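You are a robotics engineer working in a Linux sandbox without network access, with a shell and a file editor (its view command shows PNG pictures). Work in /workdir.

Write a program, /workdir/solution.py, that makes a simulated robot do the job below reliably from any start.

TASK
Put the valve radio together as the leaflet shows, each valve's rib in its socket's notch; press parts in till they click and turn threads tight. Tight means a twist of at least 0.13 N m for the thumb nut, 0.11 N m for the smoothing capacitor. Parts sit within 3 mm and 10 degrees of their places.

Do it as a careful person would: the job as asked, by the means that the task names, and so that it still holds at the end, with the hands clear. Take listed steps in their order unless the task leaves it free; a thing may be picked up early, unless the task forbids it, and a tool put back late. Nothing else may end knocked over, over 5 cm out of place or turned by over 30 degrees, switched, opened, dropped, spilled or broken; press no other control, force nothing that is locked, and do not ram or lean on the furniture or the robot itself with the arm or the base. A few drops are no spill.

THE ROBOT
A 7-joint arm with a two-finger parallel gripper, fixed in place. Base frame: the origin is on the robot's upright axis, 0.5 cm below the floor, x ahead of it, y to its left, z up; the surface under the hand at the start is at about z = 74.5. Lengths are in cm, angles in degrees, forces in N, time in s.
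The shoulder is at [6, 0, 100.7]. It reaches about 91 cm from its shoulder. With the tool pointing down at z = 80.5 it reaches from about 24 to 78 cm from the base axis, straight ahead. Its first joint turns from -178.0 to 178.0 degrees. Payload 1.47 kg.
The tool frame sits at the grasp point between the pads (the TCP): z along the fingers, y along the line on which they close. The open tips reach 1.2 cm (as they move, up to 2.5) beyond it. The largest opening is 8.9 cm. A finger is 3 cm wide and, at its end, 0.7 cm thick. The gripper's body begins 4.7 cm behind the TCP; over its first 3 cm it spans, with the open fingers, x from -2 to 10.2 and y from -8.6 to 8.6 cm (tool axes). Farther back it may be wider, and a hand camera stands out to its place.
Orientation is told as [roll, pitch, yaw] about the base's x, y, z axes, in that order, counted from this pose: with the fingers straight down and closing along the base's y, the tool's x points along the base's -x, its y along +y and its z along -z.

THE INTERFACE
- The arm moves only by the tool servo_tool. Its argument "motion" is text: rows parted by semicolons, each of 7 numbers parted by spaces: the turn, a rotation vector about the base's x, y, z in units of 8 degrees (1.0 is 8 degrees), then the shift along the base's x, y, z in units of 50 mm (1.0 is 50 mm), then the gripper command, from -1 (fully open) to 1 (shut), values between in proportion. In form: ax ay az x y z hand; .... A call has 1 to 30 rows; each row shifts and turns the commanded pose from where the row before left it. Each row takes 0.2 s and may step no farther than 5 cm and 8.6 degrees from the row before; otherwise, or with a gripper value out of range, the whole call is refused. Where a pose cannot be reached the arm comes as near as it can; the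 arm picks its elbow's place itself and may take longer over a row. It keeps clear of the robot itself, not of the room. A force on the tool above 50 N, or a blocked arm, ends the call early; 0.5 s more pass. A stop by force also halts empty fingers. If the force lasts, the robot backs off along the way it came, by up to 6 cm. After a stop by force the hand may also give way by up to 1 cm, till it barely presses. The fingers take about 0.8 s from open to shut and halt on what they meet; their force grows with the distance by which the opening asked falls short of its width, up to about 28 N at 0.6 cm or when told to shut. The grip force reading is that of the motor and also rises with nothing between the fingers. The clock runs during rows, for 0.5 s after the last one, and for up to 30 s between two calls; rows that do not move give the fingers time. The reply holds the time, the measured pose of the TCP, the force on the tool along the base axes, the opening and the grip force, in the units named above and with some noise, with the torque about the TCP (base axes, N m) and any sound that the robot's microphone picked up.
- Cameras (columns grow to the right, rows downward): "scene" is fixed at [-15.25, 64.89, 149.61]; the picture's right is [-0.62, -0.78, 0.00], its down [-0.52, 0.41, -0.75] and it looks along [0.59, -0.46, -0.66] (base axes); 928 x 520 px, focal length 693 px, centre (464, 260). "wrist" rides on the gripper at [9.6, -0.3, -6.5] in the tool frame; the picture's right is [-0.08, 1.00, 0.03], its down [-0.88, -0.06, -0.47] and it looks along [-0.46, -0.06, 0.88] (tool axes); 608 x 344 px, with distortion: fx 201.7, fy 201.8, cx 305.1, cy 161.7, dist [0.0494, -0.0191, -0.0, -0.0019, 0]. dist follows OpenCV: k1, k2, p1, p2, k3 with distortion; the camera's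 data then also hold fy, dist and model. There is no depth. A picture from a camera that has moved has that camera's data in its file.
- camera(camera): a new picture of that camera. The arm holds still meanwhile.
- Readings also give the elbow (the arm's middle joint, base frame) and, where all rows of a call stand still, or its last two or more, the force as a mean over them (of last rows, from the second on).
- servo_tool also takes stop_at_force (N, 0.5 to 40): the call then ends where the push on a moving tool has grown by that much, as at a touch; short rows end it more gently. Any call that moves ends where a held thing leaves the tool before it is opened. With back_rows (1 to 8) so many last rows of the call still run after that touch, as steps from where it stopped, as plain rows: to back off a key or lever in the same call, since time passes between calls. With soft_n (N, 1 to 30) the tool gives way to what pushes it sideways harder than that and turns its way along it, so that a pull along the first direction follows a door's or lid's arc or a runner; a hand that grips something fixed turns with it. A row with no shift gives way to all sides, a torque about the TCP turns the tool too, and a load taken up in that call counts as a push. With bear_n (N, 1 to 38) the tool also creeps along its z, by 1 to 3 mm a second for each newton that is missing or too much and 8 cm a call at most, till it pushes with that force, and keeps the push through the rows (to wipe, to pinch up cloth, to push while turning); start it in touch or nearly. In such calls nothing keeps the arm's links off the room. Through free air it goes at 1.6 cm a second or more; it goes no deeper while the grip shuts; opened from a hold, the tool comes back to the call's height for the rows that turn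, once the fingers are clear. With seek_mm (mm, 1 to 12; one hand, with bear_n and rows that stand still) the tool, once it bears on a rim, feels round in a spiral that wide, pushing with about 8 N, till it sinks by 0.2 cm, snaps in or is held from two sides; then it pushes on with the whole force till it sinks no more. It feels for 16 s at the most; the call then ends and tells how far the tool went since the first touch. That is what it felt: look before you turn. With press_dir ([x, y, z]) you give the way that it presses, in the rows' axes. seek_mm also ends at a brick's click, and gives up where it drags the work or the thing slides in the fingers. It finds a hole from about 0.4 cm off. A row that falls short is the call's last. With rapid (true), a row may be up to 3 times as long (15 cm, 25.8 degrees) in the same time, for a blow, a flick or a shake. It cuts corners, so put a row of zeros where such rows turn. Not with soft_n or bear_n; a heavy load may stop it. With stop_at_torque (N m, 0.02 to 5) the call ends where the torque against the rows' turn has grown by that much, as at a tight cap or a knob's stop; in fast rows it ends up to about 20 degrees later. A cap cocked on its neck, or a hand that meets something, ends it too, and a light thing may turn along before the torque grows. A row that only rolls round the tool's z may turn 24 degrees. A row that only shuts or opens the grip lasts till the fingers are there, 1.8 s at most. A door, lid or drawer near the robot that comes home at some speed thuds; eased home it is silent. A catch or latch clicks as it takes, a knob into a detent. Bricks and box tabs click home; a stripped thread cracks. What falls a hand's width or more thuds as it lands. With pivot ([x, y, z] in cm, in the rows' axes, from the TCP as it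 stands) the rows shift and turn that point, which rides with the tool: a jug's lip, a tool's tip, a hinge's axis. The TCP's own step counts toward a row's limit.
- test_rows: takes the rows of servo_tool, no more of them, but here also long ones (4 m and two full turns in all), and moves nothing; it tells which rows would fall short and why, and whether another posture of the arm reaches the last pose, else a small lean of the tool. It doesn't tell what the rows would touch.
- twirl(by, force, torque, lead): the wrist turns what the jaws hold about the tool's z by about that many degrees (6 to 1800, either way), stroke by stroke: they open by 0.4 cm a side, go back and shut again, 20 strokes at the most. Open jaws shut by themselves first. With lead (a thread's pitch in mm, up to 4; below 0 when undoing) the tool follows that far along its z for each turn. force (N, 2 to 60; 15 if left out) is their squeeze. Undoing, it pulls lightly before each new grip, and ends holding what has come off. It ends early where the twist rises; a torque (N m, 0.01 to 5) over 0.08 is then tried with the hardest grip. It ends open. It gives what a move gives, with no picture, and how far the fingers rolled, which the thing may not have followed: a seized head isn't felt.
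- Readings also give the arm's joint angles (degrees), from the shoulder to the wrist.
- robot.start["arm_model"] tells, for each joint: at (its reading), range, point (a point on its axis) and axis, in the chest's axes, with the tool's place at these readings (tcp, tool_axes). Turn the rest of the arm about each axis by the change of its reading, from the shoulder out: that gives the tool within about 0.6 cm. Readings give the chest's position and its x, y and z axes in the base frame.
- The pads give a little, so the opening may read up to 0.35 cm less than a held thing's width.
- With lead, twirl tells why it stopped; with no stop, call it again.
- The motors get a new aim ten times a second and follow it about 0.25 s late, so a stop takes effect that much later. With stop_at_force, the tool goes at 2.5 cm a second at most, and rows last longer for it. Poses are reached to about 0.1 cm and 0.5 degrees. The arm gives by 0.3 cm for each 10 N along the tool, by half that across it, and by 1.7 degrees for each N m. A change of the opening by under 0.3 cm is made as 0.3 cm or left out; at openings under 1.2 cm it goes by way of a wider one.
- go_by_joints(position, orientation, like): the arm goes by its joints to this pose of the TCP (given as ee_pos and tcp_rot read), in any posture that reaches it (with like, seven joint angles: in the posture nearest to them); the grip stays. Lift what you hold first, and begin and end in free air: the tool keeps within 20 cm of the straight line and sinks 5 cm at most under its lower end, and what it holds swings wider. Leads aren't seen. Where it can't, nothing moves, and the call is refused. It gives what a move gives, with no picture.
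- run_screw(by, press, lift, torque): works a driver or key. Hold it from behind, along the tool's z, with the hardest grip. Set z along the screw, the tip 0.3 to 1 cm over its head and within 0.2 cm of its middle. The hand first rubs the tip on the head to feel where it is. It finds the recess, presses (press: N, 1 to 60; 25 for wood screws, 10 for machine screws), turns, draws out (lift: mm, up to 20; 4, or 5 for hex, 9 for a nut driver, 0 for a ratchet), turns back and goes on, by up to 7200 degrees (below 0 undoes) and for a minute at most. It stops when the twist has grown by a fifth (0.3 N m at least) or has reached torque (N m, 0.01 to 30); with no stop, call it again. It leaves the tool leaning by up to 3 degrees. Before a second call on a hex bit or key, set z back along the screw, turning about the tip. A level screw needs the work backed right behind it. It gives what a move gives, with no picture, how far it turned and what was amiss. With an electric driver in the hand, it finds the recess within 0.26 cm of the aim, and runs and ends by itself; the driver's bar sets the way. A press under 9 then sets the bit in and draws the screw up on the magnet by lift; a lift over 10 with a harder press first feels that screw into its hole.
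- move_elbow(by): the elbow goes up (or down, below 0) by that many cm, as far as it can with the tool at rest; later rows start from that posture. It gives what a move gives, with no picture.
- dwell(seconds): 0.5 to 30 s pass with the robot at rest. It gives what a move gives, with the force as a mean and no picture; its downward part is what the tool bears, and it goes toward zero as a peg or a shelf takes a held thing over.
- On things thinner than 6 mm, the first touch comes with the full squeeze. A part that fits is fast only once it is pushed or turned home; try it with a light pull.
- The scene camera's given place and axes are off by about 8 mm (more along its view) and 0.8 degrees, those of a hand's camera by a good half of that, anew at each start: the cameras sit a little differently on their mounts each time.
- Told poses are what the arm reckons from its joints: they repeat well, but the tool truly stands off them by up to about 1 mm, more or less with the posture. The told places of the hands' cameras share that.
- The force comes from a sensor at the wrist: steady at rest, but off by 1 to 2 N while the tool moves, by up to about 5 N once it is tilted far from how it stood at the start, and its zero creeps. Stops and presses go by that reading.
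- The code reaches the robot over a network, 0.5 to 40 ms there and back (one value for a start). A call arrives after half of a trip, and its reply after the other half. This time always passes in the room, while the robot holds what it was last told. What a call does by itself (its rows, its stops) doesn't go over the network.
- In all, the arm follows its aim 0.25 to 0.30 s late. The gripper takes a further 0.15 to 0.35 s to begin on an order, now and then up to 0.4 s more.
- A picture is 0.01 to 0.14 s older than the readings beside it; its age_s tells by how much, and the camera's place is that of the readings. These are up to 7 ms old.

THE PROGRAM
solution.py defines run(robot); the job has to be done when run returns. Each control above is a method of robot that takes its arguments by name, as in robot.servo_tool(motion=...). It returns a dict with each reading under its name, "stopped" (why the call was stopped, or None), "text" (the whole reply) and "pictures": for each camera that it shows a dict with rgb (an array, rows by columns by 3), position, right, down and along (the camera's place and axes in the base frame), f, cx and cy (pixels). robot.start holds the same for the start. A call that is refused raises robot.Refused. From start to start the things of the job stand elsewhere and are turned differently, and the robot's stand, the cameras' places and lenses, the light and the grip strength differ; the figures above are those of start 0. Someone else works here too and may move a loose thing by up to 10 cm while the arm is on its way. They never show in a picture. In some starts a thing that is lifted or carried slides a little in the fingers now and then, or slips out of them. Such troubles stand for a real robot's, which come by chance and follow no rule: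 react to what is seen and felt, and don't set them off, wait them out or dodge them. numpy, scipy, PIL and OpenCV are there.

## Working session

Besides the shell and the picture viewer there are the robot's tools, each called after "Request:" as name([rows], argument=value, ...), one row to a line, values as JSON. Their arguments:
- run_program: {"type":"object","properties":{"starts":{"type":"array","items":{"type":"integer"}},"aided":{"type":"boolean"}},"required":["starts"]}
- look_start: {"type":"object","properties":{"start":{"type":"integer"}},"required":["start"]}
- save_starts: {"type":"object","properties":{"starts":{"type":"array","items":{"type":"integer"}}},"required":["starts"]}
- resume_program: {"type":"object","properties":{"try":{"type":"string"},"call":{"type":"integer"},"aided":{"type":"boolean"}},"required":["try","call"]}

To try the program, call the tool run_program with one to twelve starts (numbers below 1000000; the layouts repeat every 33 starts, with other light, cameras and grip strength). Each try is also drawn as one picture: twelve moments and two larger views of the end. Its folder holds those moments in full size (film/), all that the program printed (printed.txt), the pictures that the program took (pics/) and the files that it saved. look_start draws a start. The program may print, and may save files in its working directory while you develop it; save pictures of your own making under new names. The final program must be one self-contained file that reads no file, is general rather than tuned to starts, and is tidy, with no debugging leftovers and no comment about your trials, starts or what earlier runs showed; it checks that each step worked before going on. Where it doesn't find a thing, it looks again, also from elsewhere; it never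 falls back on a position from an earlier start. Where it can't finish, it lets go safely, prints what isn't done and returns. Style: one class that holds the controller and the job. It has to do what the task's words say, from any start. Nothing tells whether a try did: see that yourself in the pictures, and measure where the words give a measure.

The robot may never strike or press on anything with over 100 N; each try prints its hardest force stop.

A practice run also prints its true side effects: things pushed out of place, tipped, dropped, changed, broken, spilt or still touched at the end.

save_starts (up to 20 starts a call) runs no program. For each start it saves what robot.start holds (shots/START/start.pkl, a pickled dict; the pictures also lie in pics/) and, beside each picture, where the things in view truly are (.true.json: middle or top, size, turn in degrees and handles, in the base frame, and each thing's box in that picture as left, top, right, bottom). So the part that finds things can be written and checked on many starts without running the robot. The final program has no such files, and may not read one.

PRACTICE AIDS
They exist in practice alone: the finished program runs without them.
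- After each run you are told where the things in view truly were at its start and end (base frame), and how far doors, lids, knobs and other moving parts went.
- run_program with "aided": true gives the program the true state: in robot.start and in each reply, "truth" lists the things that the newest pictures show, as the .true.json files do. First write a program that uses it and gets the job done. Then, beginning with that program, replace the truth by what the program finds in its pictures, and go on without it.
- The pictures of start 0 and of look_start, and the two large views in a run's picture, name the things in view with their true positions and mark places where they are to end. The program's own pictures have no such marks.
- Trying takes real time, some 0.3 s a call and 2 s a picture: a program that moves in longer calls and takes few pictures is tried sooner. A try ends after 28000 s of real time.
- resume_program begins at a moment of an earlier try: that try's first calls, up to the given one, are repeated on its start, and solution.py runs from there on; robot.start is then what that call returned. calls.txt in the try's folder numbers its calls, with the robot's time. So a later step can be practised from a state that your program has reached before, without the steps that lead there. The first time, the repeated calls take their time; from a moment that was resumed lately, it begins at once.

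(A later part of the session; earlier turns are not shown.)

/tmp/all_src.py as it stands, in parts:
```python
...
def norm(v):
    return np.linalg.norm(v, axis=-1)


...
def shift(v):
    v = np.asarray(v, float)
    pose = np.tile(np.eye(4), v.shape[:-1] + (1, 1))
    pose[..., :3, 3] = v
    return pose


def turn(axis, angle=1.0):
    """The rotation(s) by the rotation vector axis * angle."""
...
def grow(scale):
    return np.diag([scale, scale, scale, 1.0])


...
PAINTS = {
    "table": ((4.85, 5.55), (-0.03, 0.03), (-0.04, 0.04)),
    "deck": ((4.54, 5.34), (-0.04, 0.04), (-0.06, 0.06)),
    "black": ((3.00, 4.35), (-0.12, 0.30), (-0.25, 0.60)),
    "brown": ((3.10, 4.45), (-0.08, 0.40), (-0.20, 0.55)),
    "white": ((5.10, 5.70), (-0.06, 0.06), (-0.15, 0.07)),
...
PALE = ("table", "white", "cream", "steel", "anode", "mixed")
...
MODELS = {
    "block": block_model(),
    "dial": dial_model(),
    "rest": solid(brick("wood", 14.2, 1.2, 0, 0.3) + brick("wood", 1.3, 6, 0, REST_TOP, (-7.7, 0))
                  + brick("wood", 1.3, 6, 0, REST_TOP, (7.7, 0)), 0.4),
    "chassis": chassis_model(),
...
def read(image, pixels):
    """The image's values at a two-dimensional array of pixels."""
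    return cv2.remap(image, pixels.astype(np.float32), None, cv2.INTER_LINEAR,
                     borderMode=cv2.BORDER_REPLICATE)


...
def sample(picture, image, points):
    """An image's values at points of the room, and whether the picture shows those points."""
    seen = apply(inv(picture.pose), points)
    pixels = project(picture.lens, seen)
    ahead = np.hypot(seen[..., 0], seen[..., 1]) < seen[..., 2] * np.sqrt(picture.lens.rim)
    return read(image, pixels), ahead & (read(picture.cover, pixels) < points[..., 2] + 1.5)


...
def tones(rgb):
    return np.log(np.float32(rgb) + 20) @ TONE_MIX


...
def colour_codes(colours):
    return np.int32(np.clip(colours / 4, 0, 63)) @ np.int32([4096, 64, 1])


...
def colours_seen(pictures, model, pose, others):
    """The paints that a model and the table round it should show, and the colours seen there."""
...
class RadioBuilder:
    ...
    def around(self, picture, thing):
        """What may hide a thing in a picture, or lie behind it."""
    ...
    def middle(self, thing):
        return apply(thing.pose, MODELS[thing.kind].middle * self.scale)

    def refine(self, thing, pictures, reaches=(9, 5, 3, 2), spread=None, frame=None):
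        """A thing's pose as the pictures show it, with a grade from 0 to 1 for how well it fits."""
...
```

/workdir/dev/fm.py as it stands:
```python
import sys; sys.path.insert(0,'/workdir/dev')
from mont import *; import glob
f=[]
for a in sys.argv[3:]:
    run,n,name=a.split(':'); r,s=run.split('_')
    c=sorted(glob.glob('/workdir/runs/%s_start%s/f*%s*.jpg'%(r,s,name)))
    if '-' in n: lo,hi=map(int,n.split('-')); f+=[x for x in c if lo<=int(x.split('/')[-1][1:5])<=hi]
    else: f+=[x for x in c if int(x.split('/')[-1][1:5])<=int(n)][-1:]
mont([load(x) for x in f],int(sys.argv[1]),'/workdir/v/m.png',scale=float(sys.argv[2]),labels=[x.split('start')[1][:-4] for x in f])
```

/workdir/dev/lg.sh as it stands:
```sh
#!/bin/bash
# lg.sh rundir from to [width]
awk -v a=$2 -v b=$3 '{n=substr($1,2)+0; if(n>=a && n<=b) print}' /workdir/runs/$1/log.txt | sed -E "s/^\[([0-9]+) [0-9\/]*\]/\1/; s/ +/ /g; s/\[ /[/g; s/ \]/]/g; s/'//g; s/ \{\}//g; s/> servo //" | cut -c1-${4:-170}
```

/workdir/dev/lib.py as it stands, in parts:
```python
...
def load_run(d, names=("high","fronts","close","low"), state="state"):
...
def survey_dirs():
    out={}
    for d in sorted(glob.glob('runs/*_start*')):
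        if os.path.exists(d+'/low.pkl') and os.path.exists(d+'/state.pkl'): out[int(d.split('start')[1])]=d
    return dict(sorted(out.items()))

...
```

```bash
cd /workdir && dev/lg.sh 028_start204 0 125 150 | head -50; dmesg 2>/dev/null | tail -5; grep -h "stock fuse" runs/028*/log.txt runs/026*/log.txt | cut -c1-80
```

```text
9 chassis 0.79 [39.66 14.59 74.5] -84.0
9 calibrate 0.83 [0.38 0.1 -0.88 -0.17 -0.01 0.14 0.21 -0.33 -0.31 0.13 -0.2] [0.54 0.53 5.68 0.9 0.01 1.26 1.21 5.64 1.09 1.49 0.5]
33 calibrate 0.85 [0.02 -0.07 -0.24 0.02 -0. -0.05 0.01 0.28 -0.04 -0.01 0.03] [0.04 0.03 0.18 0.31 0.01 0.1 0.15 0.21 0.21 0.24 0.24]
78 stock dial 0.53 [56.1 -23.76 74.88] 0.0
84 look block [(0.26, 0.31, 0)] [46.23 -11.73 74.36] 
90 look block [(0.23, 0.27, 0)] [46.23 -11.74 74.38] 
90 stock capacitor 0.93 [63.59 -12.17 74.66] 89.83
90 stock nut 0.76 [28.32 35.02 73.98] 0.0
90 stock shield 0.76 [21.85 51.52 76.54] 0.0
90 stock red 0.84 [54.73 45.07 74.72] 86.15
90 stock shield 0.79 [50.02 61.96 76.47] 0.0
90 stock nut 0.78 [57.3 4.3 73.9] 0.0
90 stock can 0.78 [59.95 37.41 74.86] 90.1
90 stock can 0.79 [59.94 55.94 74.69] 91.3
90 stock grey 0.82 [30.51 61.69 74.58] 87.64
90 stock grey 0.86 [61.14 20.18 74.63] 88.37
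90 stock knob 0.91 [61.79 13.31 74.23] 0.0
90 stock knob 0.88 [27.41 42.92 74.3] 0.0
90 stock gold 0.67 [23.49 21.07 74.97] 92.87
90 stock plug 0.53 [31.3 -8.59 74.79] 93.87
97 look clear [(0.45, 0.8, 83)] [37.85 41.83 74.98] 
97 stock clear 0.8 [37.85 41.83 74.98] 83.5
103 look block [(0.26, 0.3, 0)] [46.23 -11.76 74.38] 
110 look fuse [(0.16, 0.25, 90)] [10.88 78.28 73.92] 
110 stock fuse 0.25 [10.88 78.28 73.92] 90.47
117 look block [(0.26, 0.29, 0)] [46.23 -11.74 74.36] 
123 look block [(0.22, 0.28, 0)] [46.25 -11.75 74.37] 
[97 166/314] stock fuse 0.31 [56.75 -2.72 77.03] 97.52
[99 162/334] stock fuse 0.27 [52.36  7.53 75.87] 89.25
[90 144/296] stock fuse 0.33 [ 29.72 -22.    75.76] 90.4
[91 155/328] stock fuse 0.36 [ 32.96 -28.17  77.21] 93.48
[111 196/347] stock fuse 0.35 [ 29.71 -18.13  75.94] 90.14
[99 166/340] stock fuse 0.32 [42.94 -9.26 76.14] 90.08
[98 164/307] stock fuse 0.32 [ 39.78 -15.92  77.37] 93.79
[93 152/308] stock fuse 0.33 [ 41.22 -26.5   75.83] 91.39
[110 177/303] stock fuse 0.25 [10.88 78.28 73.92] 90.47
[816 1354/1221] stock fuse 0.25 [11.34 78.43 73.25] 82.45
[864 1417/1266] stock fuse 0.23 [13.32 58.99 73.64] 91.13
[910 1485/1310] stock fuse 0.23 [11.02 78.32 73.73] 89.12
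[85 137/312] stock fuse 0.33 [47.99  9.41 76.66] 88.73
[102 154/337] stock fuse 0.34 [36.17 12.75 77.54] 98.87
[93 159/328] stock fuse 0.32 [ 35.92 -19.58  76.6 ] 88.33
[97 167/376] stock fuse 0.31 [56.64 -2.57 77.02] 82.35
[96 163/387] stock fuse 0.31 [47.81 13.   75.55] 89.47
[99 166/385] stock fuse 0.28 [52.38  7.51 75.9 ] 88.71
[98 170/373] stock fuse 0.28 [44.59  7.4  76.84] 88.41
[110 180/382] stock fuse 0.27 [ 40.68 -15.93  76.83] 90.53
[90 156/344] stock fuse 0.31 [ 35.94 -19.59  76.58] 91.35
[90 142/338] stock fuse 0.33 [ 29.72 -22.01  75.8 ] 91.08
[94 161/381] stock fuse 0.37 [ 32.88 -28.16  77.31] 88.63
[91 152/387] stock fuse 0.31 [40.49 -4.35 76.88] 89.03
[99 172/353] stock fuse 0.3 [44.61  7.39 76.82] 89.61
[97 156/370] stock fuse 0.31 [ 40.65 -15.9   76.79] 88.89
[94 152/336] stock fuse 0.38 [42.91 -9.3  76.1 ] 90.83
```

```bash
cd /workdir && cat src/d_find.py src/g_survey.py
```

```text
def sample(picture, image, points):
    """An image's values at points of the room, and whether the picture shows those points."""
    seen = apply(inv(picture.pose), points)
    pixels = project(picture.lens, seen)
    ahead = np.hypot(seen[..., 0], seen[..., 1]) < seen[..., 2] * np.sqrt(picture.lens.rim)
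    return read(image, pixels), ahead & (read(picture.cover, pixels) < points[..., 2] + 1.5)


def plan_view(pictures, images, points, sharpness=8):
    """Blends the images at points of the room, favouring views from straight above."""
    total, weights = 0.0, 1e-12
    for picture, image in zip(pictures, images):
        values, shown = sample(picture, image, points)
        weight = shown * unit(picture.pose[:3, 3] - points)[..., 2] ** sharpness
        total, weights = total + values.T * weight.T, weights + weight
    return np.ascontiguousarray((total / weights.T).T, np.float32), weights


def level_grid(middle, half, step, height):
    ticks = np.arange(-round(half / step), round(half / step) + 1) * step
    x, y = np.meshgrid(ticks + middle[0], ticks + middle[1])
    return np.stack([x, y, 0 * x + height], -1)


def tones(rgb):
    return np.log(np.float32(rgb) + 20) @ TONE_MIX


def true_colours(rgb, gain):
    """The colours without their cast. A channel that is burnt out counts as the brightest."""
    colours = (np.float32(rgb) + 20) * gain - 20
    burnt = np.clip((np.float32(rgb) - 245) / 8, 0, 1)
    return colours + burnt * (colours.max(-1, keepdims=True) - colours)


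def commonest(colours):
    """The colour that most of the colours are near to."""
    colours = colours[::len(colours) // 600 + 1]
    shades = tones(colours) / (0.2, 0.03, 0.04)
    near = norm(shades[:, None] - shades) < 1
    return np.median(colours[near[near.sum(1).argmax()]], 0)


def spot_chassis(pictures, middle, table_height, palette):
    """The rough pose of the chassis, by its pattern from above, and how well that matches."""
    step = 0.5
    x, y = np.meshgrid(np.arange(-17.5, 17.6, step), np.arange(-9.5, 9.6, step))
    rays = np.c_[x.ravel(), y.ravel(), np.full(x.size, -200.0)]
    paints = cast([(MODELS["chassis"], shift(-204 * Z) @ grow(0.975))], rays)[1].reshape(x.shape)
    pattern = cv2.GaussianBlur(tones(palette.colours[paints]), None, 1.2)
    grid = level_grid(middle, 90, step, table_height + DECK)
    plan = cv2.GaussianBlur(tones(plan_view(pictures, [p.image for p in pictures], grid)[0]), None, 1.2)
    plan, pattern = (image - cv2.GaussianBlur(image, None, 5) for image in (plan, pattern))
    grain = np.float32(np.indices(plan.shape).sum(0) % 2) * 0.04  # keeps blank areas from matching
    centre, found = len(grid) // 2, []
    for angle in range(0, 360, 4):
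        spun = cv2.warpAffine(plan, cv2.getRotationMatrix2D((centre, centre), angle, 1), None) + grain
        _, score, _, corner = cv2.minMaxLoc(cv2.matchTemplate(spun, pattern, cv2.TM_CCOEFF_NORMED))
        offset = (np.array(corner) - centre) * step + (17.5, 9.5)
        found.append((score, shift([*middle[:2], table_height]) @ turn(Z, angle) @ shift([*offset, 0])))
    return max(found, key=lambda entry: entry[0])


def spot_leaflet(pictures, chassis):
    """The leaning sheet behind the chassis: the plane on which the pictures agree best."""
    u, v = np.meshgrid(np.arange(-60.0, 61), np.arange(1.0, 31))
    sheet = np.stack([u, v, 0 * u], -1)
    greys = [cv2.GaussianBlur(tones(picture.image)[..., 0], None, 1.5) for picture in pictures]

    def judge(angle, gap):
        pose = chassis @ shift(gap * Y) @ turn(Z, angle) @ turn(X, 60)
        prints = []
        for picture, grey in zip(pictures, greys):
            values, shown = sample(picture, grey, apply(pose, sheet))
            prints.append(np.tanh(8 * (values - cv2.GaussianBlur(values, None, 2))) * shown)
        accord = sum(a * b for a, b in itertools.combinations(prints, 2)).mean(0)
        accord = ndimage.gaussian_filter1d(ndimage.uniform_filter1d(accord, 43), 2)
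        return accord.max(), angle, gap, pose @ shift(u[0, accord.argmax()] * X)

    def best(angles, gaps):
        return max(map(judge, *combos(angles, gaps)), key=lambda entry: entry[0])

    _, angle, gap, _ = best(range(-44, 45, 4), np.arange(12, 48, 1.2))
    return best(angle + np.arange(-4, 5), gap + np.arange(-1.2, 1.3, 0.3))[3]


def leaflet_side(pictures, pose, side):
    """How far the leaflet reaches to one side: to where its white ends."""
    u, v = np.meshgrid(np.arange(16, 27, 0.2), np.arange(1, 28, 0.5))
    sheet = apply(pose, np.stack([side * u, v, 0 * u], -1))
    steps = 0.0
    for picture in pictures:
        white, shown = sample(picture, np.log(picture.image.min(2) + 20), sheet)
        steps += np.tanh(60 * ndimage.gaussian_filter1d(white, 2, order=1)) * shown
    return u[0, steps.sum(0).argmin()]


def likeness_chart(table):
    """For each paint and each colour code, from 0 to 1: how well they suit each other."""
    shades = tones(combos(*[range(2, 256, 4)] * 3).T)

    def within(low, high):
        depth = np.minimum(shades - low, high - shades) / np.float32([0.3, 0.07, 0.1])
        return np.clip(depth + 0.5, 0, 1).prod(1)

    bare = within(tones(table) - (0.5, 0.045, 0.06), tones(table) + (0.2, 0.045, 0.09))
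    return np.float32([bare] + [within(*ranges.T) for ranges in RANGES[1:]])


def relief(plan, step):
    """From 0 to 1: how much each point of a plan view belongs to a small bright patch. A pale part
    on a pale table shows in this by the shadow round it."""
    disc = cv2.getStructuringElement(cv2.MORPH_ELLIPSE, (round(3.3 / step) | 1,) * 2)
    return np.tanh(cv2.morphologyEx(tones(plan)[..., 0], cv2.MORPH_TOPHAT, disc) / 0.15)


def colour_codes(colours):
    return np.int32(np.clip(colours / 4, 0, 63)) @ np.int32([4096, 64, 1])


def stencils(kind, pose, step, contrast):
    """For each telling paint of a resting part: its height, and its patch against its surround."""
    model = MODELS[kind]
    grid = level_grid((0, 0), norm(model.high - model.middle) + 1, step, -300)
    depth, paints, _ = cast([(model, shift(-300 * Z) @ pose)], grid.reshape(-1, 3))
    heights, paints = 300 * (1 - depth.reshape(grid.shape[:2])), paints.reshape(grid.shape[:2])
    for paint in np.unique(paints[(contrast[paints] > 0) & (paints > 0)]):
        patch = paints == paint
        away = ndimage.distance_transform_edt(~patch) * step
        ring = (away > 0.35) & (away < 1.1) & (paints != PAINT["mixed"])
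        rim = patch & ~ndimage.binary_erosion(patch)
        weight = np.sqrt(patch.sum()) * np.clip(contrast[paint] - 1, 0.1, 1)
        yield paint, heights[rim].mean(), np.float32(patch / patch.sum() - ring / ring.sum()), weight


def propose(kind, rest, layer, grid, allowed, contrast, count):
    """The likeliest poses of a part; layer(paint, height) gives that paint's likeness on the grid."""
    step = grid[0, 1, 0] - grid[0, 0, 0]
    parts = list(stencils(kind, rest, step, contrast))
    angles, apart = np.arange(0, 360, 4 if kind in LARGE else 15), 50
    if norm(rest[:2, 2]) < 0.1 and kind not in LARGE:
        angles, apart = np.arange(0, HANDLING[kind].repeat if len(MODELS[kind].box) else 1, 22.5), 10
    scores = np.zeros((len(angles),) + grid.shape[:2], np.float32)
    for paint, height, stencil, weight in parts:
        for score, angle in zip(scores, angles):
            spin = cv2.getRotationMatrix2D((len(stencil) // 2,) * 2, -float(angle), 1)
            match = cv2.filter2D(layer(paint, round(height / 0.7) * 0.7), -1,
                                 cv2.warpAffine(stencil, spin, None))
            score += np.log(np.maximum(match, 0) + 0.1) * weight / sum(part[3] for part in parts)
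    scores = (np.exp(scores) - 0.1) * allowed
    for _ in range(count):
        _, row, column = np.unravel_index(scores.argmax(), scores.shape)
        near = norm(grid - grid[row, column]) < 2.5
        here, least = scores[:, near], max(0.1, 0.6 * scores.max())
        for _ in range(4 if kind in ("plug", "clear") or apart < 50 else 2):
            way, at = np.unravel_index(here.argmax(), here.shape)
            if here[way, at] > least:
                yield here[way, at], shift(grid[near][at]) @ turn(Z, angles[way]) @ rest
            here[np.abs(wrap(angles - angles[way])) < apart] = 0
        scores[:, near] = 0


def colours_seen(pictures, model, pose, others):
    """The paints that a model and the table round it should show, and the colours seen there."""
    paints, colours = [], []
    across = np.linspace(-1.1, 1.1, 30) * norm(model.high - model.middle)
    for picture, scene in zip(pictures, others):
        seen = inv(picture.pose) @ pose
        rays = apply(seen, model.middle) + combos(across, across, [0]).T
        _, paint, owner = cast([(model, seen)] + scene, rays)
        keep = in_frame(picture.lens, rays) & (owner <= 0)
        paints.append(paint[keep])
        colours.append(read(picture.image, project(picture.lens, rays)[None])[0, keep])
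    return np.concatenate(paints), np.concatenate(colours)


def agreement(paints, colours, chart):
    """How well the colours suit their paints; large and telling patches count most."""
    total, weights = 0.0, 1e-6
    for paint in set(paints) - {PAINT[name] for name in PALE}:
        codes = colour_codes(colours[paints == paint])
        likes = chart[paint, codes] * (1 - 0.85 * chart[PAINT["table"], codes])
        total, weights = total + likes.mean() * len(likes) ** 0.5, weights + len(likes) ** 0.5
    return total / weights if total else 0.5


    # ---- finding the things

    def spot_at(self, radius, bearing):
        """The point of the table at that distance and bearing from the shoulder."""
        return np.r_[self.shoulder[:2], self.table] + radius * turn(Z, bearing)[:3, 0]

    def calibrate(self, pictures, reaches):
        """Fits the chassis's place and size, the table's height and the camera's mount at once."""
        pose, scale, mount = self.chassis.pose, self.scale, self.eye_fix

        def bracket(x):
            return mount @ shift(x[5:8]) @ turn(x[8:11])

        def place(x, picture):
            moved = shift(x[:3]) @ pose @ turn(Z, x[3])
            return inv(picture.told @ bracket(x)) @ moved @ grow(scale + x[4])

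        fit = fit_edges(pictures, MODELS["chassis"], place,
                        [self.around(picture, self.chassis) for picture in pictures],
                        [1, 1, 1, 3, 0.03, 0.3, 0.3, 0.7, 0.3, 0.3, 0.3], self.palette, reaches)
        self.chassis.pose = shift(fit.x[:3]) @ pose @ turn(Z, fit.x[3])
        self.table, self.scale, self.eye_fix = self.chassis.pose[2, 3], scale + fit.x[4], bracket(fit.x)
        for picture in pictures:
            self.develop(picture)
        log("calibrate", fit.support, fit.x, fit.doubt * 10)  #dev
        return fit.support

    def balance(self, pictures):
        """Takes the colour cast from the grey deck, then the colour of the table round it."""
        grid = level_grid((0, 0), 40, 0.5, 0)
        edge = (np.abs(grid[..., :2]) - (18, 10)).max(-1)
        grid[edge < 0, 2] = DECK
        plan, weight = plan_view(pictures, [np.float32(picture.rgb) for picture in pictures],
                                 apply(self.chassis.pose, grid * self.scale))
        deck = np.median(plan[(edge < -1) & (weight > 0.01)], 0)
        self.gain = (COLOURS[PAINT["deck"]] + 20) / (deck + 20)
        beside = (edge > 3) & (np.abs(grid[..., 1] - 5) < 15) & (weight > 0.001)
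        table = commonest(true_colours(cv2.blur(plan, (3, 3))[beside], self.gain))
        self.palette = palette_of(np.vstack([table, COLOURS[1:]]))
        self.chart = likeness_chart(table)
        for picture in pictures:
            self.develop(picture)

    def place_leaflet(self, pictures, margin):
        """Covers the leaflet with two overlapping boards, which reach a margin beyond its sides."""
        self.sheet = spot_leaflet(pictures, self.chassis.pose)
        for side in (-1, 1):
            offset = leaflet_side(pictures, self.sheet, side) + margin - 15 * self.scale
            self.things.append(Record(kind="leaflet", pose=self.sheet @ shift(side * offset * X)))

    def find_chassis(self):
        pictures, self.things, self.unknown_height = [], [], 30.0
        for radius, bearings in ((40, (60, 15, -30)), (52, (-55, -10, 35, 80))):
            pictures += [self.look_at(self.spot_at(radius, bearing), 44) for bearing in bearings]
            score, pose = spot_chassis(pictures, self.shoulder, self.table, self.palette)
            log("chassis", score, pose[:3, 3], heading(pose[:3, 0]))  #dev
            if score > 0.5:
                break
        else:
            raise RuntimeError("the chassis was not found")
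        self.chassis = Record(kind="chassis", pose=pose)
        walls = [Record(kind="wall", pose=pose @ turn(Z, angle)) for angle in (-15, 15)]
        self.things = [self.chassis] + walls
        self.balance(pictures)
        self.calibrate(pictures, (5, 3, 2))
        keep("high", pictures)  #dev
        pose, along = self.chassis.pose, heading(self.chassis.pose[:3, 0])
        fronts = [self.look_at(apply(pose, (side * 4, 14, 8)), 42, along - 90 + side * 25, 40)
                  for side in (1, 0, -1)]
        self.place_leaflet(fronts, 3.0)
        self.unknown_height = 9.0
        close = [self.look_at(apply(pose, (x, 1, DECK)), 19, along + bearing, slant, along + spin)
                 for x, bearing, slant, spin in ((-7, 225, 40, 225), (-3, 180, 20, 180), (0, 90, 25, 90),
                                                 (3, 0, 20, 0), (5, -45, 40, -45))]
        self.forget(*self.loose("leaflet"))
        self.balance(pictures + close)
        if not any(self.calibrate(pictures + fronts + close, (reach, 10, 6, 3, 2)) > 0.6
                   for reach in (14, 20, 28)):
            raise RuntimeError("the chassis does not look as it should")
        self.place_leaflet(fronts, 1.0)
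        keep("fronts", fronts); keep("close", close)  #dev
        self.overview = [self.develop(picture) for picture in pictures]
        self.map_table(self.overview)
```

```bash
cd /workdir && cat dev/lib.py; ls runs/028_start204/f0*block*; rm -f v/m.png; python3 dev/fm.py 4 1 028_204:0-125:block 028_204:0-125:fuse; grep -h "stock block\|look block" runs/02[68]*/log.txt runs/0[12][90]*/log.txt | awk '{print $3,$5,$6}' | tr '\n' ';'
```

```text
import glob, pickle, json, os, sys, time
sys.path.insert(0,'/workdir/dev'); os.chdir('/workdir')
from mont import mont
_src=''.join(open(f).read() for f in sorted(glob.glob('/workdir/src/[a-z]_*.py')))
open('/tmp/all_src.py','w').write(_src)
exec(compile(_src,'/tmp/all_src.py','exec'))
np.set_printoptions(precision=2,suppress=True,linewidth=170)
def gam(im,g=0.7): return (255*(np.clip(im,0,255)/255.)**g).astype(np.uint8)
def draw_fit(p,e,sc=3,box=None,pose=None):
    px=e.pixels if pose is None else project(p.lens,apply(pose,e.points))
    if box is None:
        c=(px.min(0)+px.max(0))/2; h=max((px.max(0)-px.min(0)).max()/2+8,15); box=(c[0]-h,c[1]-h,2*h,2*h); sc=sc*100/(2*h)
    M=np.array([[sc,0,-box[0]*sc],[0,sc,-box[1]*sc]],float)
    im=cv2.warpAffine(gam(p.image),M,(int(round(box[2]*sc)),int(round(box[3]*sc))),flags=cv2.INTER_CUBIC)
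    for a,b,w,n in zip(px,e.found,e.weight,e.across):
        good=w>0.3 and abs((a-b)@n)<1
        cv2.circle(im,tuple(np.round((M@[*a,1])*4).astype(int)),4,(0,255,0) if good else (255,0,255),-1,cv2.LINE_AA,2)
    return im
def load_run(d, names=("high","fronts","close","low"), state="state"):
    b=RadioBuilder.__new__(RadioBuilder); b.__dict__.update(pickle.load(open(d+'/%s.pkl'%state,'rb')))
    b.palette=palette_of(np.vstack([b.palette.colours[0],COLOURS[1:]]))
    if not any(t.kind=='wall' for t in b.things): b.things[1:1]=[Record(kind='wall',pose=b.things[0].pose@turn(Z,a)) for a in (-15,15)]
    if not hasattr(b,'sheet'):
        b.things=[t for t in b.things if t.kind!='leaflet']; F=pickle.load(open(d+'/fronts.pkl','rb')); rest=b.things[3:]; b.things=b.things[:3]
        for p in F: p.lens=b.lens; b.develop(p)
        b.place_leaflet(F,1.0); b.things+=rest
    b.fixed=b.things[1:5]
    P={}; b.chart=likeness_chart(b.palette.colours[0])
    for n in names:
        P[n]=pickle.load(open(d+'/'+n+'.pkl','rb'))
        for p in P[n]: p.lens=b.lens; b.develop(p)
    b.chart=likeness_chart(b.palette.colours[0]); return b,P
def survey_dirs():
    out={}
    for d in sorted(glob.glob('runs/*_start*')):
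        if os.path.exists(d+'/low.pkl') and os.path.exists(d+'/state.pkl'): out[int(d.split('start')[1])]=d
    return dict(sorted(out.items()))

NAMES={'round shield':'shield','dial plate':'dial','grey radio valve':'grey','red radio valve':'red','gold radio valve':'gold','clear radio valve':'clear','square coil can':'can','cream knob':'knob','thumb nut':'nut','smoothing capacitor':'capacitor','voltage link':'plug','cartridge fuse':'fuse','parts block':'block','radio chassis':'chassis'}
def truth_of(s):
    out=[]
    for f in glob.glob('shots/%d/pics/*.true.json'%(s%33)):
        for t in json.load(open(f))['things']:
            t['kind']=NAMES.get(t['name'],t['name'])
            if not any(t['centre']==o['centre'] for o in out): out.append(t)
    return out

def load23():
    d='runs/007_start23'; C=pickle.load(open(d+'/calib.pkl','rb')); P={}
    class Rb: start=pickle.load(open('shots/23/start.pkl','rb'))
    b=RadioBuilder(Rb); b.gain=np.float32([1,1.03,1.12])*0.85; b.scale=.94; b.table=73.6; b.unknown_height=0
    b.palette=palette_of(np.vstack([(165,160,160),COLOURS[1:]]))
    b.chassis=Record(kind='chassis',pose=shift([41,30.6,73.6])@turn(Z,-59.4)); b.things=[b.chassis]
    for k in C:
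        w=pickle.load(open(f'{d}/{k}.pkl','rb'))['pictures']['wrist']
        P[k]=b.develop(Record(lens=b.lens,rgb=w['rgb'],told=b.camera_pose(w),hand=hand_model(8.9)))
    ch=[p for k,p in P.items() if k[:2]=='ch']; b.calibrate(ch,(8,5,3,2))
    for p in P.values(): b.develop(p)
    b.leaflet=Record(kind='leaflet',pose=b.chassis.pose@shift(60*Y)@turn(X,60)); b.plan=level_grid((41,30),75,.5,b.table); b.inland=b.plan[...,0]*0+9
    b.chart=likeness_chart(b.palette.colours[0]); return b,P

def state_at(run,n,pre='s'):
    d='runs/'+run; f=[f for f in sorted(glob.glob(d+'/%s[0-9]*.pkl'%pre)) if int(f[-8:-4])<=n][-1]
    return load_run(d,(),f.split('/')[-1][:-4])[0]
def pic_at(b,run,n):
    w=pickle.load(open('runs/%s/p%04d.pkl'%(run,n),'rb'))
    p=b.develop(Record(lens=b.lens,rgb=w['rgb'],told=w['told'],hand=hand_model(w['opening']))); p.n=n; p.info=w; return p
def pics_in(b,run,a,z): return [pic_at(b,run,int(f[-8:-4])) for f in sorted(glob.glob('runs/%s/p[0-9]*.pkl'%run)) if a<=int(f[-8:-4])<=z]
def crop(p,pt,half,size=240,g=0.7):
    pt=np.asarray(pt,float); q=apply(inv(p.pose),pt); c=project(p.lens,q); h=half*200/q[2]; sc=size/2/h
    M=np.array([[-sc,0,size/2+c[0]*sc],[0,-sc,size/2+c[1]*sc]]); return cv2.warpAffine(gam(p.image,g),M,(size,size),flags=cv2.INTER_CUBIC)
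def reply(run,n):
    import re
    s='\n'+open('runs/%s/replies.txt'%run).read(); blk=s[s.index('\n%d '%n):][:6000]
    return {k:eval(re.search(r'\n ?%s: (\[.*?\]|[-\d.]+)'%k,blk).group(1)) for k in('ee_pos','tcp_rot','force','torque','opening','grasp_force','joint angles')}
def events(run,word):
    import re
    return [(int(m.group(1)),m.group(2)) for m in re.finditer(r'\[(\d+) [\d/]+\] (%s.*)'%word,open('runs/%s/log.txt'%run).read())]
_TR={}
def truth_at(run,n):
    if run not in _TR: _TR[run]=[l.split(' ',1) for l in open('runs/%s/truth.txt'%run)]
    T=eval([r for k,r in _TR[run] if int(k)<=n][-1])
    if isinstance(T,dict): T=[t for v in T.values() for t in (v['things'] if isinstance(v,dict) else v)]
    for t in T: t['kind']=NAMES.get(t['name'],t['name']); t['centre']=np.array(t['centre'])
    return T
def runs(*pats): return [d[5:] for p in pats for d in sorted(glob.glob('runs/%s*'%p))]
def set_things(b,p):
    b.things=[Record(**t.__dict__) for t in p.info['things']]; b.chassis=b.things[0]; b.things=b.things[:1]+b.fixed+[t for t in b.things[1:] if t.kind not in('leaflet','wall')]; b.held=None; b.unknown_height=0
runs/028_start204/f0084_look_block.jpg
runs/028_start204/f0090_look_block.jpg
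runs/028_start204/f0103_look_block.jpg
runs/028_start204/f0117_look_block.jpg
runs/028_start204/f0123_look_block.jpg
stock 0.8 [61.44;look [(0.9, 0.85,;look [(0.9, 0.87,;stock 0.85 [52.87;look [(0.9, 0.87,;look [(0.9, 0.85,;look [(0.75, 0.83,;stock 0.52 [57.01;look [(0.92, 0.82,;look [(0.92, 0.86,;look [(0.92, 0.84,;look [(0.79, 0.81,;stock 0.87 [49.7;look [(0.91, 0.91,;look [(0.79, 0.9,;stock 0.58 [;look [(0.57, 0.56,;look [(0.58, 0.57,;look [(0.48, 0.54,;stock 0.62 [;look [(0.76, 0.87,;stock 0.89 [;stock 0.72 [;look [(0.82, 0.74,;look [(0.62, 0.69,;stock 0.82 [46.57;look [(0.89, 0.85,;look [(0.88, 0.85,;look [(0.72, 0.84,;stock 0.85 [49.73;look [(0.88, 0.83,;look [(0.73, 0.83,;stock 0.82 [;look [(0.89, 0.88,;look [(0.88, 0.89,;look [(0.87, 0.88,;look [(0.89, 0.9,;look [(0.87, 0.91,;look [(0.88, 0.9,;look [(0.89, 0.89,;look [(0.75, 0.88,;stock 0.89 [48.79;look [(0.9, 0.88,;look [(0.91, 0.89,;look [(0.77, 0.89,;stock 0.79 [61.43;look [(0.9, 0.85,;look [(0.78, 0.9,;stock 0.52 [56.99;look [(0.93, 0.86,;look [(0.92, 0.86,;look [(0.79, 0.83,;stock 0.9 [;look [(0.92, 0.91,;look [(0.93, 0.91,;look [(0.78, 0.88,;stock 0.73 [;look [(0.82, 0.75,;look [(0.7, 0.74,;stock 0.83 [;look [(0.84, 0.89,;look [(0.86, 0.88,;look [(0.72, 0.88,;stock 0.73 [48.85;look [(0.84, 0.79,;look [(0.84, 0.78,;look [(0.71, 0.8,;stock 0.68 [;look [(0.89, 0.8,;look [(0.86, 0.76,;look [(0.69, 0.73,;stock 0.82 [;look [(0.93, 0.88,;look [(0.78, 0.85,;look [(0.26, 0.31,;look [(0.23, 0.27,;look [(0.26, 0.3,;look [(0.26, 0.29,;look [(0.22, 0.28,;stock 0.84 [50.68;look [(0.92, 0.89,;look [(0.89, 0.84,;look [(0.78, 0.84,;stock 0.68 [42.04;look [(0.91, 0.75,;look [(0.76, 0.73,;stock 0.57 [;look [(0.76, 0.83,;stock 0.75 [;stock 0.85 [;stock 0.8 [49.74;look [(0.82, 0.8,;look [(0.71, 0.81,;look [(0.83, 0.81,;look [(0.82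, 0.77,;look [(0.71, 0.81,;stock 0.76 [;look [(0.74, 0.49,;stock 0.82 [58.57;look [(0.89, 0.83,;look [(0.91, 0.85,;look [(0.89, 0.8,;look [(0.89, 0.82,;look [(0.78, 0.88,;stock 0.84 [64.54;look [(0.92, 0.87,;look [(0.91, 0.87,;look [(0.79, 0.88,;look [(0.93, 0.87,;look [(0.78, 0.83,;stock 0.87 [46.57;look [(0.93, 0.9,;look [(0.92, 0.91,;look [(0.77, 0.86,;look [(0.93, 0.91,;look [(0.76, 0.89,;stock 0.8 [;look [(0.85, 0.85,;look [(0.86, 0.86,;look [(0.72, 0.84,;look [(0.86, 0.84,;look [(0.72, 0.86,;stock 0.85 [;look [(0.88, 0.86,;look [(0.89, 0.87,;look [(0.75, 0.88,;look [(0.88, 0.84,;look [(0.89, 0.85,;look [(0.89, 0.85,;look [(0.75, 0.85,;stock 0.74 [;look [(0.79, 0.82,;look [(0.79, 0.81,;look [(0.66, 0.79,;look [(0.69, 0.8,;look [(0.68, 0.8,;look [(0.68, 0.83,;look [(0.64, 0.78,;look [(0.64, 0.78,;look [(0.65, 0.77,;look [(0.63, 0.78,;look [(0.64, 0.78,;look [(0.65, 0.78,;look [(0.62, 0.8,;look [(0.65, 0.77,;look [(0.65, 0.77,;look [(0.64, 0.77,;look [(0.66, 0.78,;look [(0.61, 0.78,;look [(0.59, 0.79,;look [(0.66, 0.79,;look [(0.66, 0.8,;look [(0.65, 0.8,;look [(0.65, 0.79,;look [(0.64, 0.79,;look [(0.66, 0.8,;look [(0.62, 0.77,;look [(0.66, 0.8,;look [(0.65, 0.77,;look [(0.68, 0.81,;look [(0.67, 0.79,;look [(0.61, 0.75,;look [(0.67, 0.77,;look [(0.67, 0.83,;look [(0.65, 0.8,;look [(0.66, 0.74,;look [(0.62, 0.78,;look [(0.65, 0.79,;look [(0.62, 0.79,;look [(0.67, 0.82,;look [(0.68, 0.79,;look [(0.67, 0.81,;look [(0.64, 0.81,;stock 0.86 [;look [(0.86, 0.87,;look [(0.86, 0.87,;look [(0.74, 0.87,;look [(0.87, 0.89,;look [(0.88, 0.88,;look [(0.87, 0.88,;look [(0.86, 0.89,;look [(0.87, 0.91,;look [(0.75, 0.9,;look [(0.87, 0.89,;look [(0.87, 0.87,;look [(0.75, 0.9,;stock 0.81 [;look [(0.88, 0.87,;look [(0.9, 0.88,;look [(0.77, 0.88,;look [(0.76, 0.87,;look [(0.75, 0.88,;look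 [(0.76, 0.87,;stock 0.76 [;look [(0.87, 0.84,;look [(0.89, 0.87,;look [(0.77, 0.87,;look [(0.88, 0.82,;look [(0.76, 0.83,;look [(0.77, 0.86,;stock 0.83 [;look [(0.89, 0.86,;look [(0.78, 0.83,;look [(0.78, 0.86,;stock 0.85 [48.79;look [(0.88, 0.84,;look [(0.89, 0.85,;look [(0.73, 0.84,;look [(0.75, 0.85,;look [(0.89, 0.85,;look [(0.89, 0.87,;look [(0.89, 0.85,;look [(0.75, 0.83,;stock 0.74 [;look [(0.91, 0.84,;look [(0.9, 0.82,;look [(0.75, 0.81,;look [(0.83, 0.79,;look [(0.91, 0.84,;look [(0.91, 0.84,;look [(0.74, 0.78,;look [(0.75, 0.79,;look [(0.9, 0.83,;look [(0.92, 0.83,;look [(0.74, 0.81,;
```

View /workdir/v/m.png

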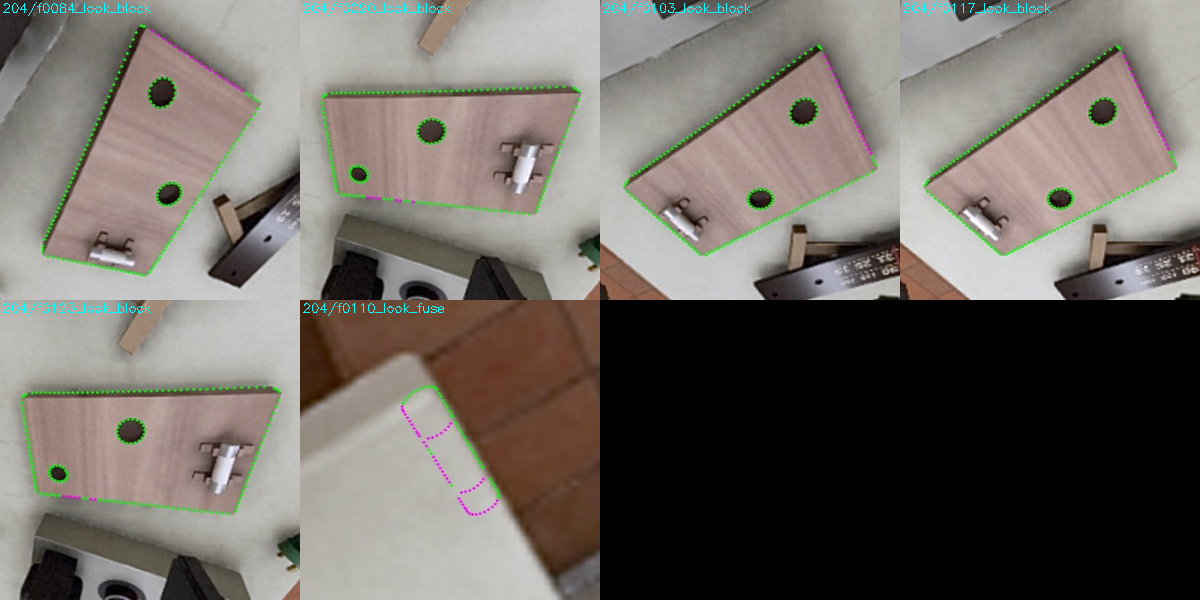

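```bash
cd /workdir && cat > dev/tonestat.py <<'E'
exec(open('/workdir/dev/lib.py').read())
out=collections.defaultdict(list)
for s,d in survey_dirs().items():
    fs=sorted(glob.glob(d+'/s[0-9]*.pkl'))
    if not fs: continue
    try:
        b,P=load_run(d,('low',),fs[0].split('/')[-1][:-4])
    except Exception as e: print(s,'skip',e); continue
    things=[t for t in b.things if t.kind not in('chassis','wall','leaflet')]
    if s==204:
        t=Record(kind='block',pose=shift([46.23,-11.74,b.table])@turn(Z,109)); 
        t=max((b.refine(Record(kind='block',pose=t.pose@turn(Z,a)),P['low']) for a in(0,90,180,270)),key=lambda r:r.support); things.append(t)
    for t in things:
        m=b.middle(t); ps=[p for p in P['low'] if sample(p,p.cover,m[None,None])[1].all()]
        ps=sorted(ps,key=lambda p:norm(p.pose[:3,3]-m))[:3]
        if not ps: continue
        pa,co=colours_seen(ps,MODELS[t.kind],t.pose@grow(b.scale),[b.around(p,t) for p in ps])
        for q in set(pa):
            n=list(PAINTS)[q]
            if n in PALE or (pa==q).sum()<25: continue
            codes=colour_codes(co[pa==q]); like=(b.chart[q,codes]*(1-.85*b.chart[0,codes])).mean()
            out[t.kind,n].append((s,*np.median(tones(co[pa==q]),0),like))
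pickle.dump(dict(out),open('/tmp/tones.pkl','wb'))
for k,v in sorted(out.items()):
    v=np.array(v); o=np.argsort(v[:,4])[:3]
    print(k,len(v),' '.join('%.2f..%.2f(%.2f±%.2f)'%(v[:,i].min(),v[:,i].max(),v[:,i].mean(),v[:,i].std()) for i in(1,2,3)),'like %.2f'%np.median(v[:,4]),['%d:%.2f'%(v[i,0],v[i,4]) for i in o])
E
time python3 dev/tonestat.py
```

```text
('block', 'brown') 50 3.73..4.24(3.94±0.12) 0.13..0.29(0.21±0.04) 0.17..0.54(0.33±0.08) like 0.88 ['160:0.53', '44:0.61', '24:0.66']
('block', 'wood') 72 4.74..5.18(4.94±0.11) 0.09..0.25(0.16±0.03) 0.14..0.43(0.28±0.06) like 0.92 ['50:0.22', '204:0.22', '131:0.52']
('can', 'brown') 139 3.56..4.72(4.03±0.22) 0.07..0.32(0.17±0.05) -0.02..0.35(0.16±0.07) like 0.72 ['23:0.19', '200:0.38', '122:0.41']
('can', 'copper') 141 4.19..5.09(4.64±0.19) 0.26..0.61(0.41±0.08) 0.40..1.15(0.70±0.19) like 0.89 ['38:0.59', '33:0.67', '59:0.72']
('capacitor', 'blue') 71 4.31..4.88(4.57±0.11) -0.49..-0.21(-0.33±0.06) -0.81..-0.51(-0.65±0.07) like 0.95 ['56:0.74', '23:0.75', '207:0.81']
('clear', 'black') 72 3.72..4.42(4.04±0.17) -0.03..0.11(0.05±0.02) -0.08..0.22(0.06±0.05) like 0.74 ['65:0.43', '26:0.48', '42:0.48']
('dial', 'brown') 72 3.60..4.43(3.98±0.19) -0.01..0.19(0.11±0.04) -0.06..0.23(0.09±0.06) like 0.77 ['123:0.51', '57:0.53', '189:0.53']
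('gold', 'black') 71 3.67..4.43(4.07±0.16) 0.01..0.13(0.07±0.02) -0.11..0.31(0.11±0.06) like 0.71 ['200:0.35', '113:0.46', '65:0.47']
('gold', 'gold') 71 4.32..4.91(4.63±0.13) 0.12..0.33(0.21±0.05) 0.55..1.32(0.81±0.17) like 0.94 ['27:0.83', '26:0.84', '50:0.84']
('grey', 'black') 142 3.71..4.58(4.06±0.16) -0.02..0.10(0.05±0.02) -0.11..0.19(0.05±0.04) like 0.72 ['43:0.28', '200:0.36', '23:0.43']
('grey', 'grey') 143 4.45..4.92(4.67±0.11) -0.08..0.02(-0.02±0.01) -0.19..-0.02(-0.09±0.03) like 0.87 ['160:0.63', '153:0.67', '153:0.70']
('knob', 'gilt') 144 4.36..5.47(5.01±0.23) 0.02..0.24(0.13±0.05) 0.21..0.99(0.48±0.14) like 0.97 ['160:0.70', '201:0.74', '202:0.75']
('nut', 'bore') 138 3.42..4.95(4.11±0.31) 0.07..0.42(0.24±0.09) 0.43..1.07(0.72±0.13) like 0.86 ['20:0.11', '20:0.22', '206:0.23']
('nut', 'gilt') 143 4.41..5.38(4.89±0.23) -0.01..0.28(0.14±0.05) 0.30..0.86(0.49±0.12) like 0.95 ['14:0.83', '33:0.85', '45:0.87']
('plug', 'brass') 69 4.21..5.10(4.61±0.20) 0.03..0.18(0.10±0.03) 0.23..0.46(0.33±0.06) like 0.51 ['202:0.15', '16:0.22', '50:0.25']
('plug', 'green') 72 4.20..4.63(4.40±0.10) -0.45..-0.23(-0.31±0.05) -0.01..0.25(0.07±0.05) like 0.85 ['49:0.73', '204:0.73', '39:0.74']
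('red', 'black') 72 3.50..4.39(4.02±0.17) 0.03..0.13(0.08±0.02) -0.03..0.27(0.10±0.04) like 0.68 ['200:0.40', '43:0.42', '123:0.45']
('red', 'red') 72 4.05..4.69(4.38±0.14) 0.68..1.20(0.90±0.11) 0.16..0.90(0.46±0.18) like 0.93 ['50:0.84', '47:0.85', '38:0.86']
('shield', 'black') 142 3.18..4.33(3.70±0.21) -0.09..0.08(0.02±0.02) -0.14..0.17(0.02±0.06) like 0.77 ['200:0.50', '57:0.50', '43:0.53']
real	1m45.492s
user	1m56.728s
sys	0m1.865s
```

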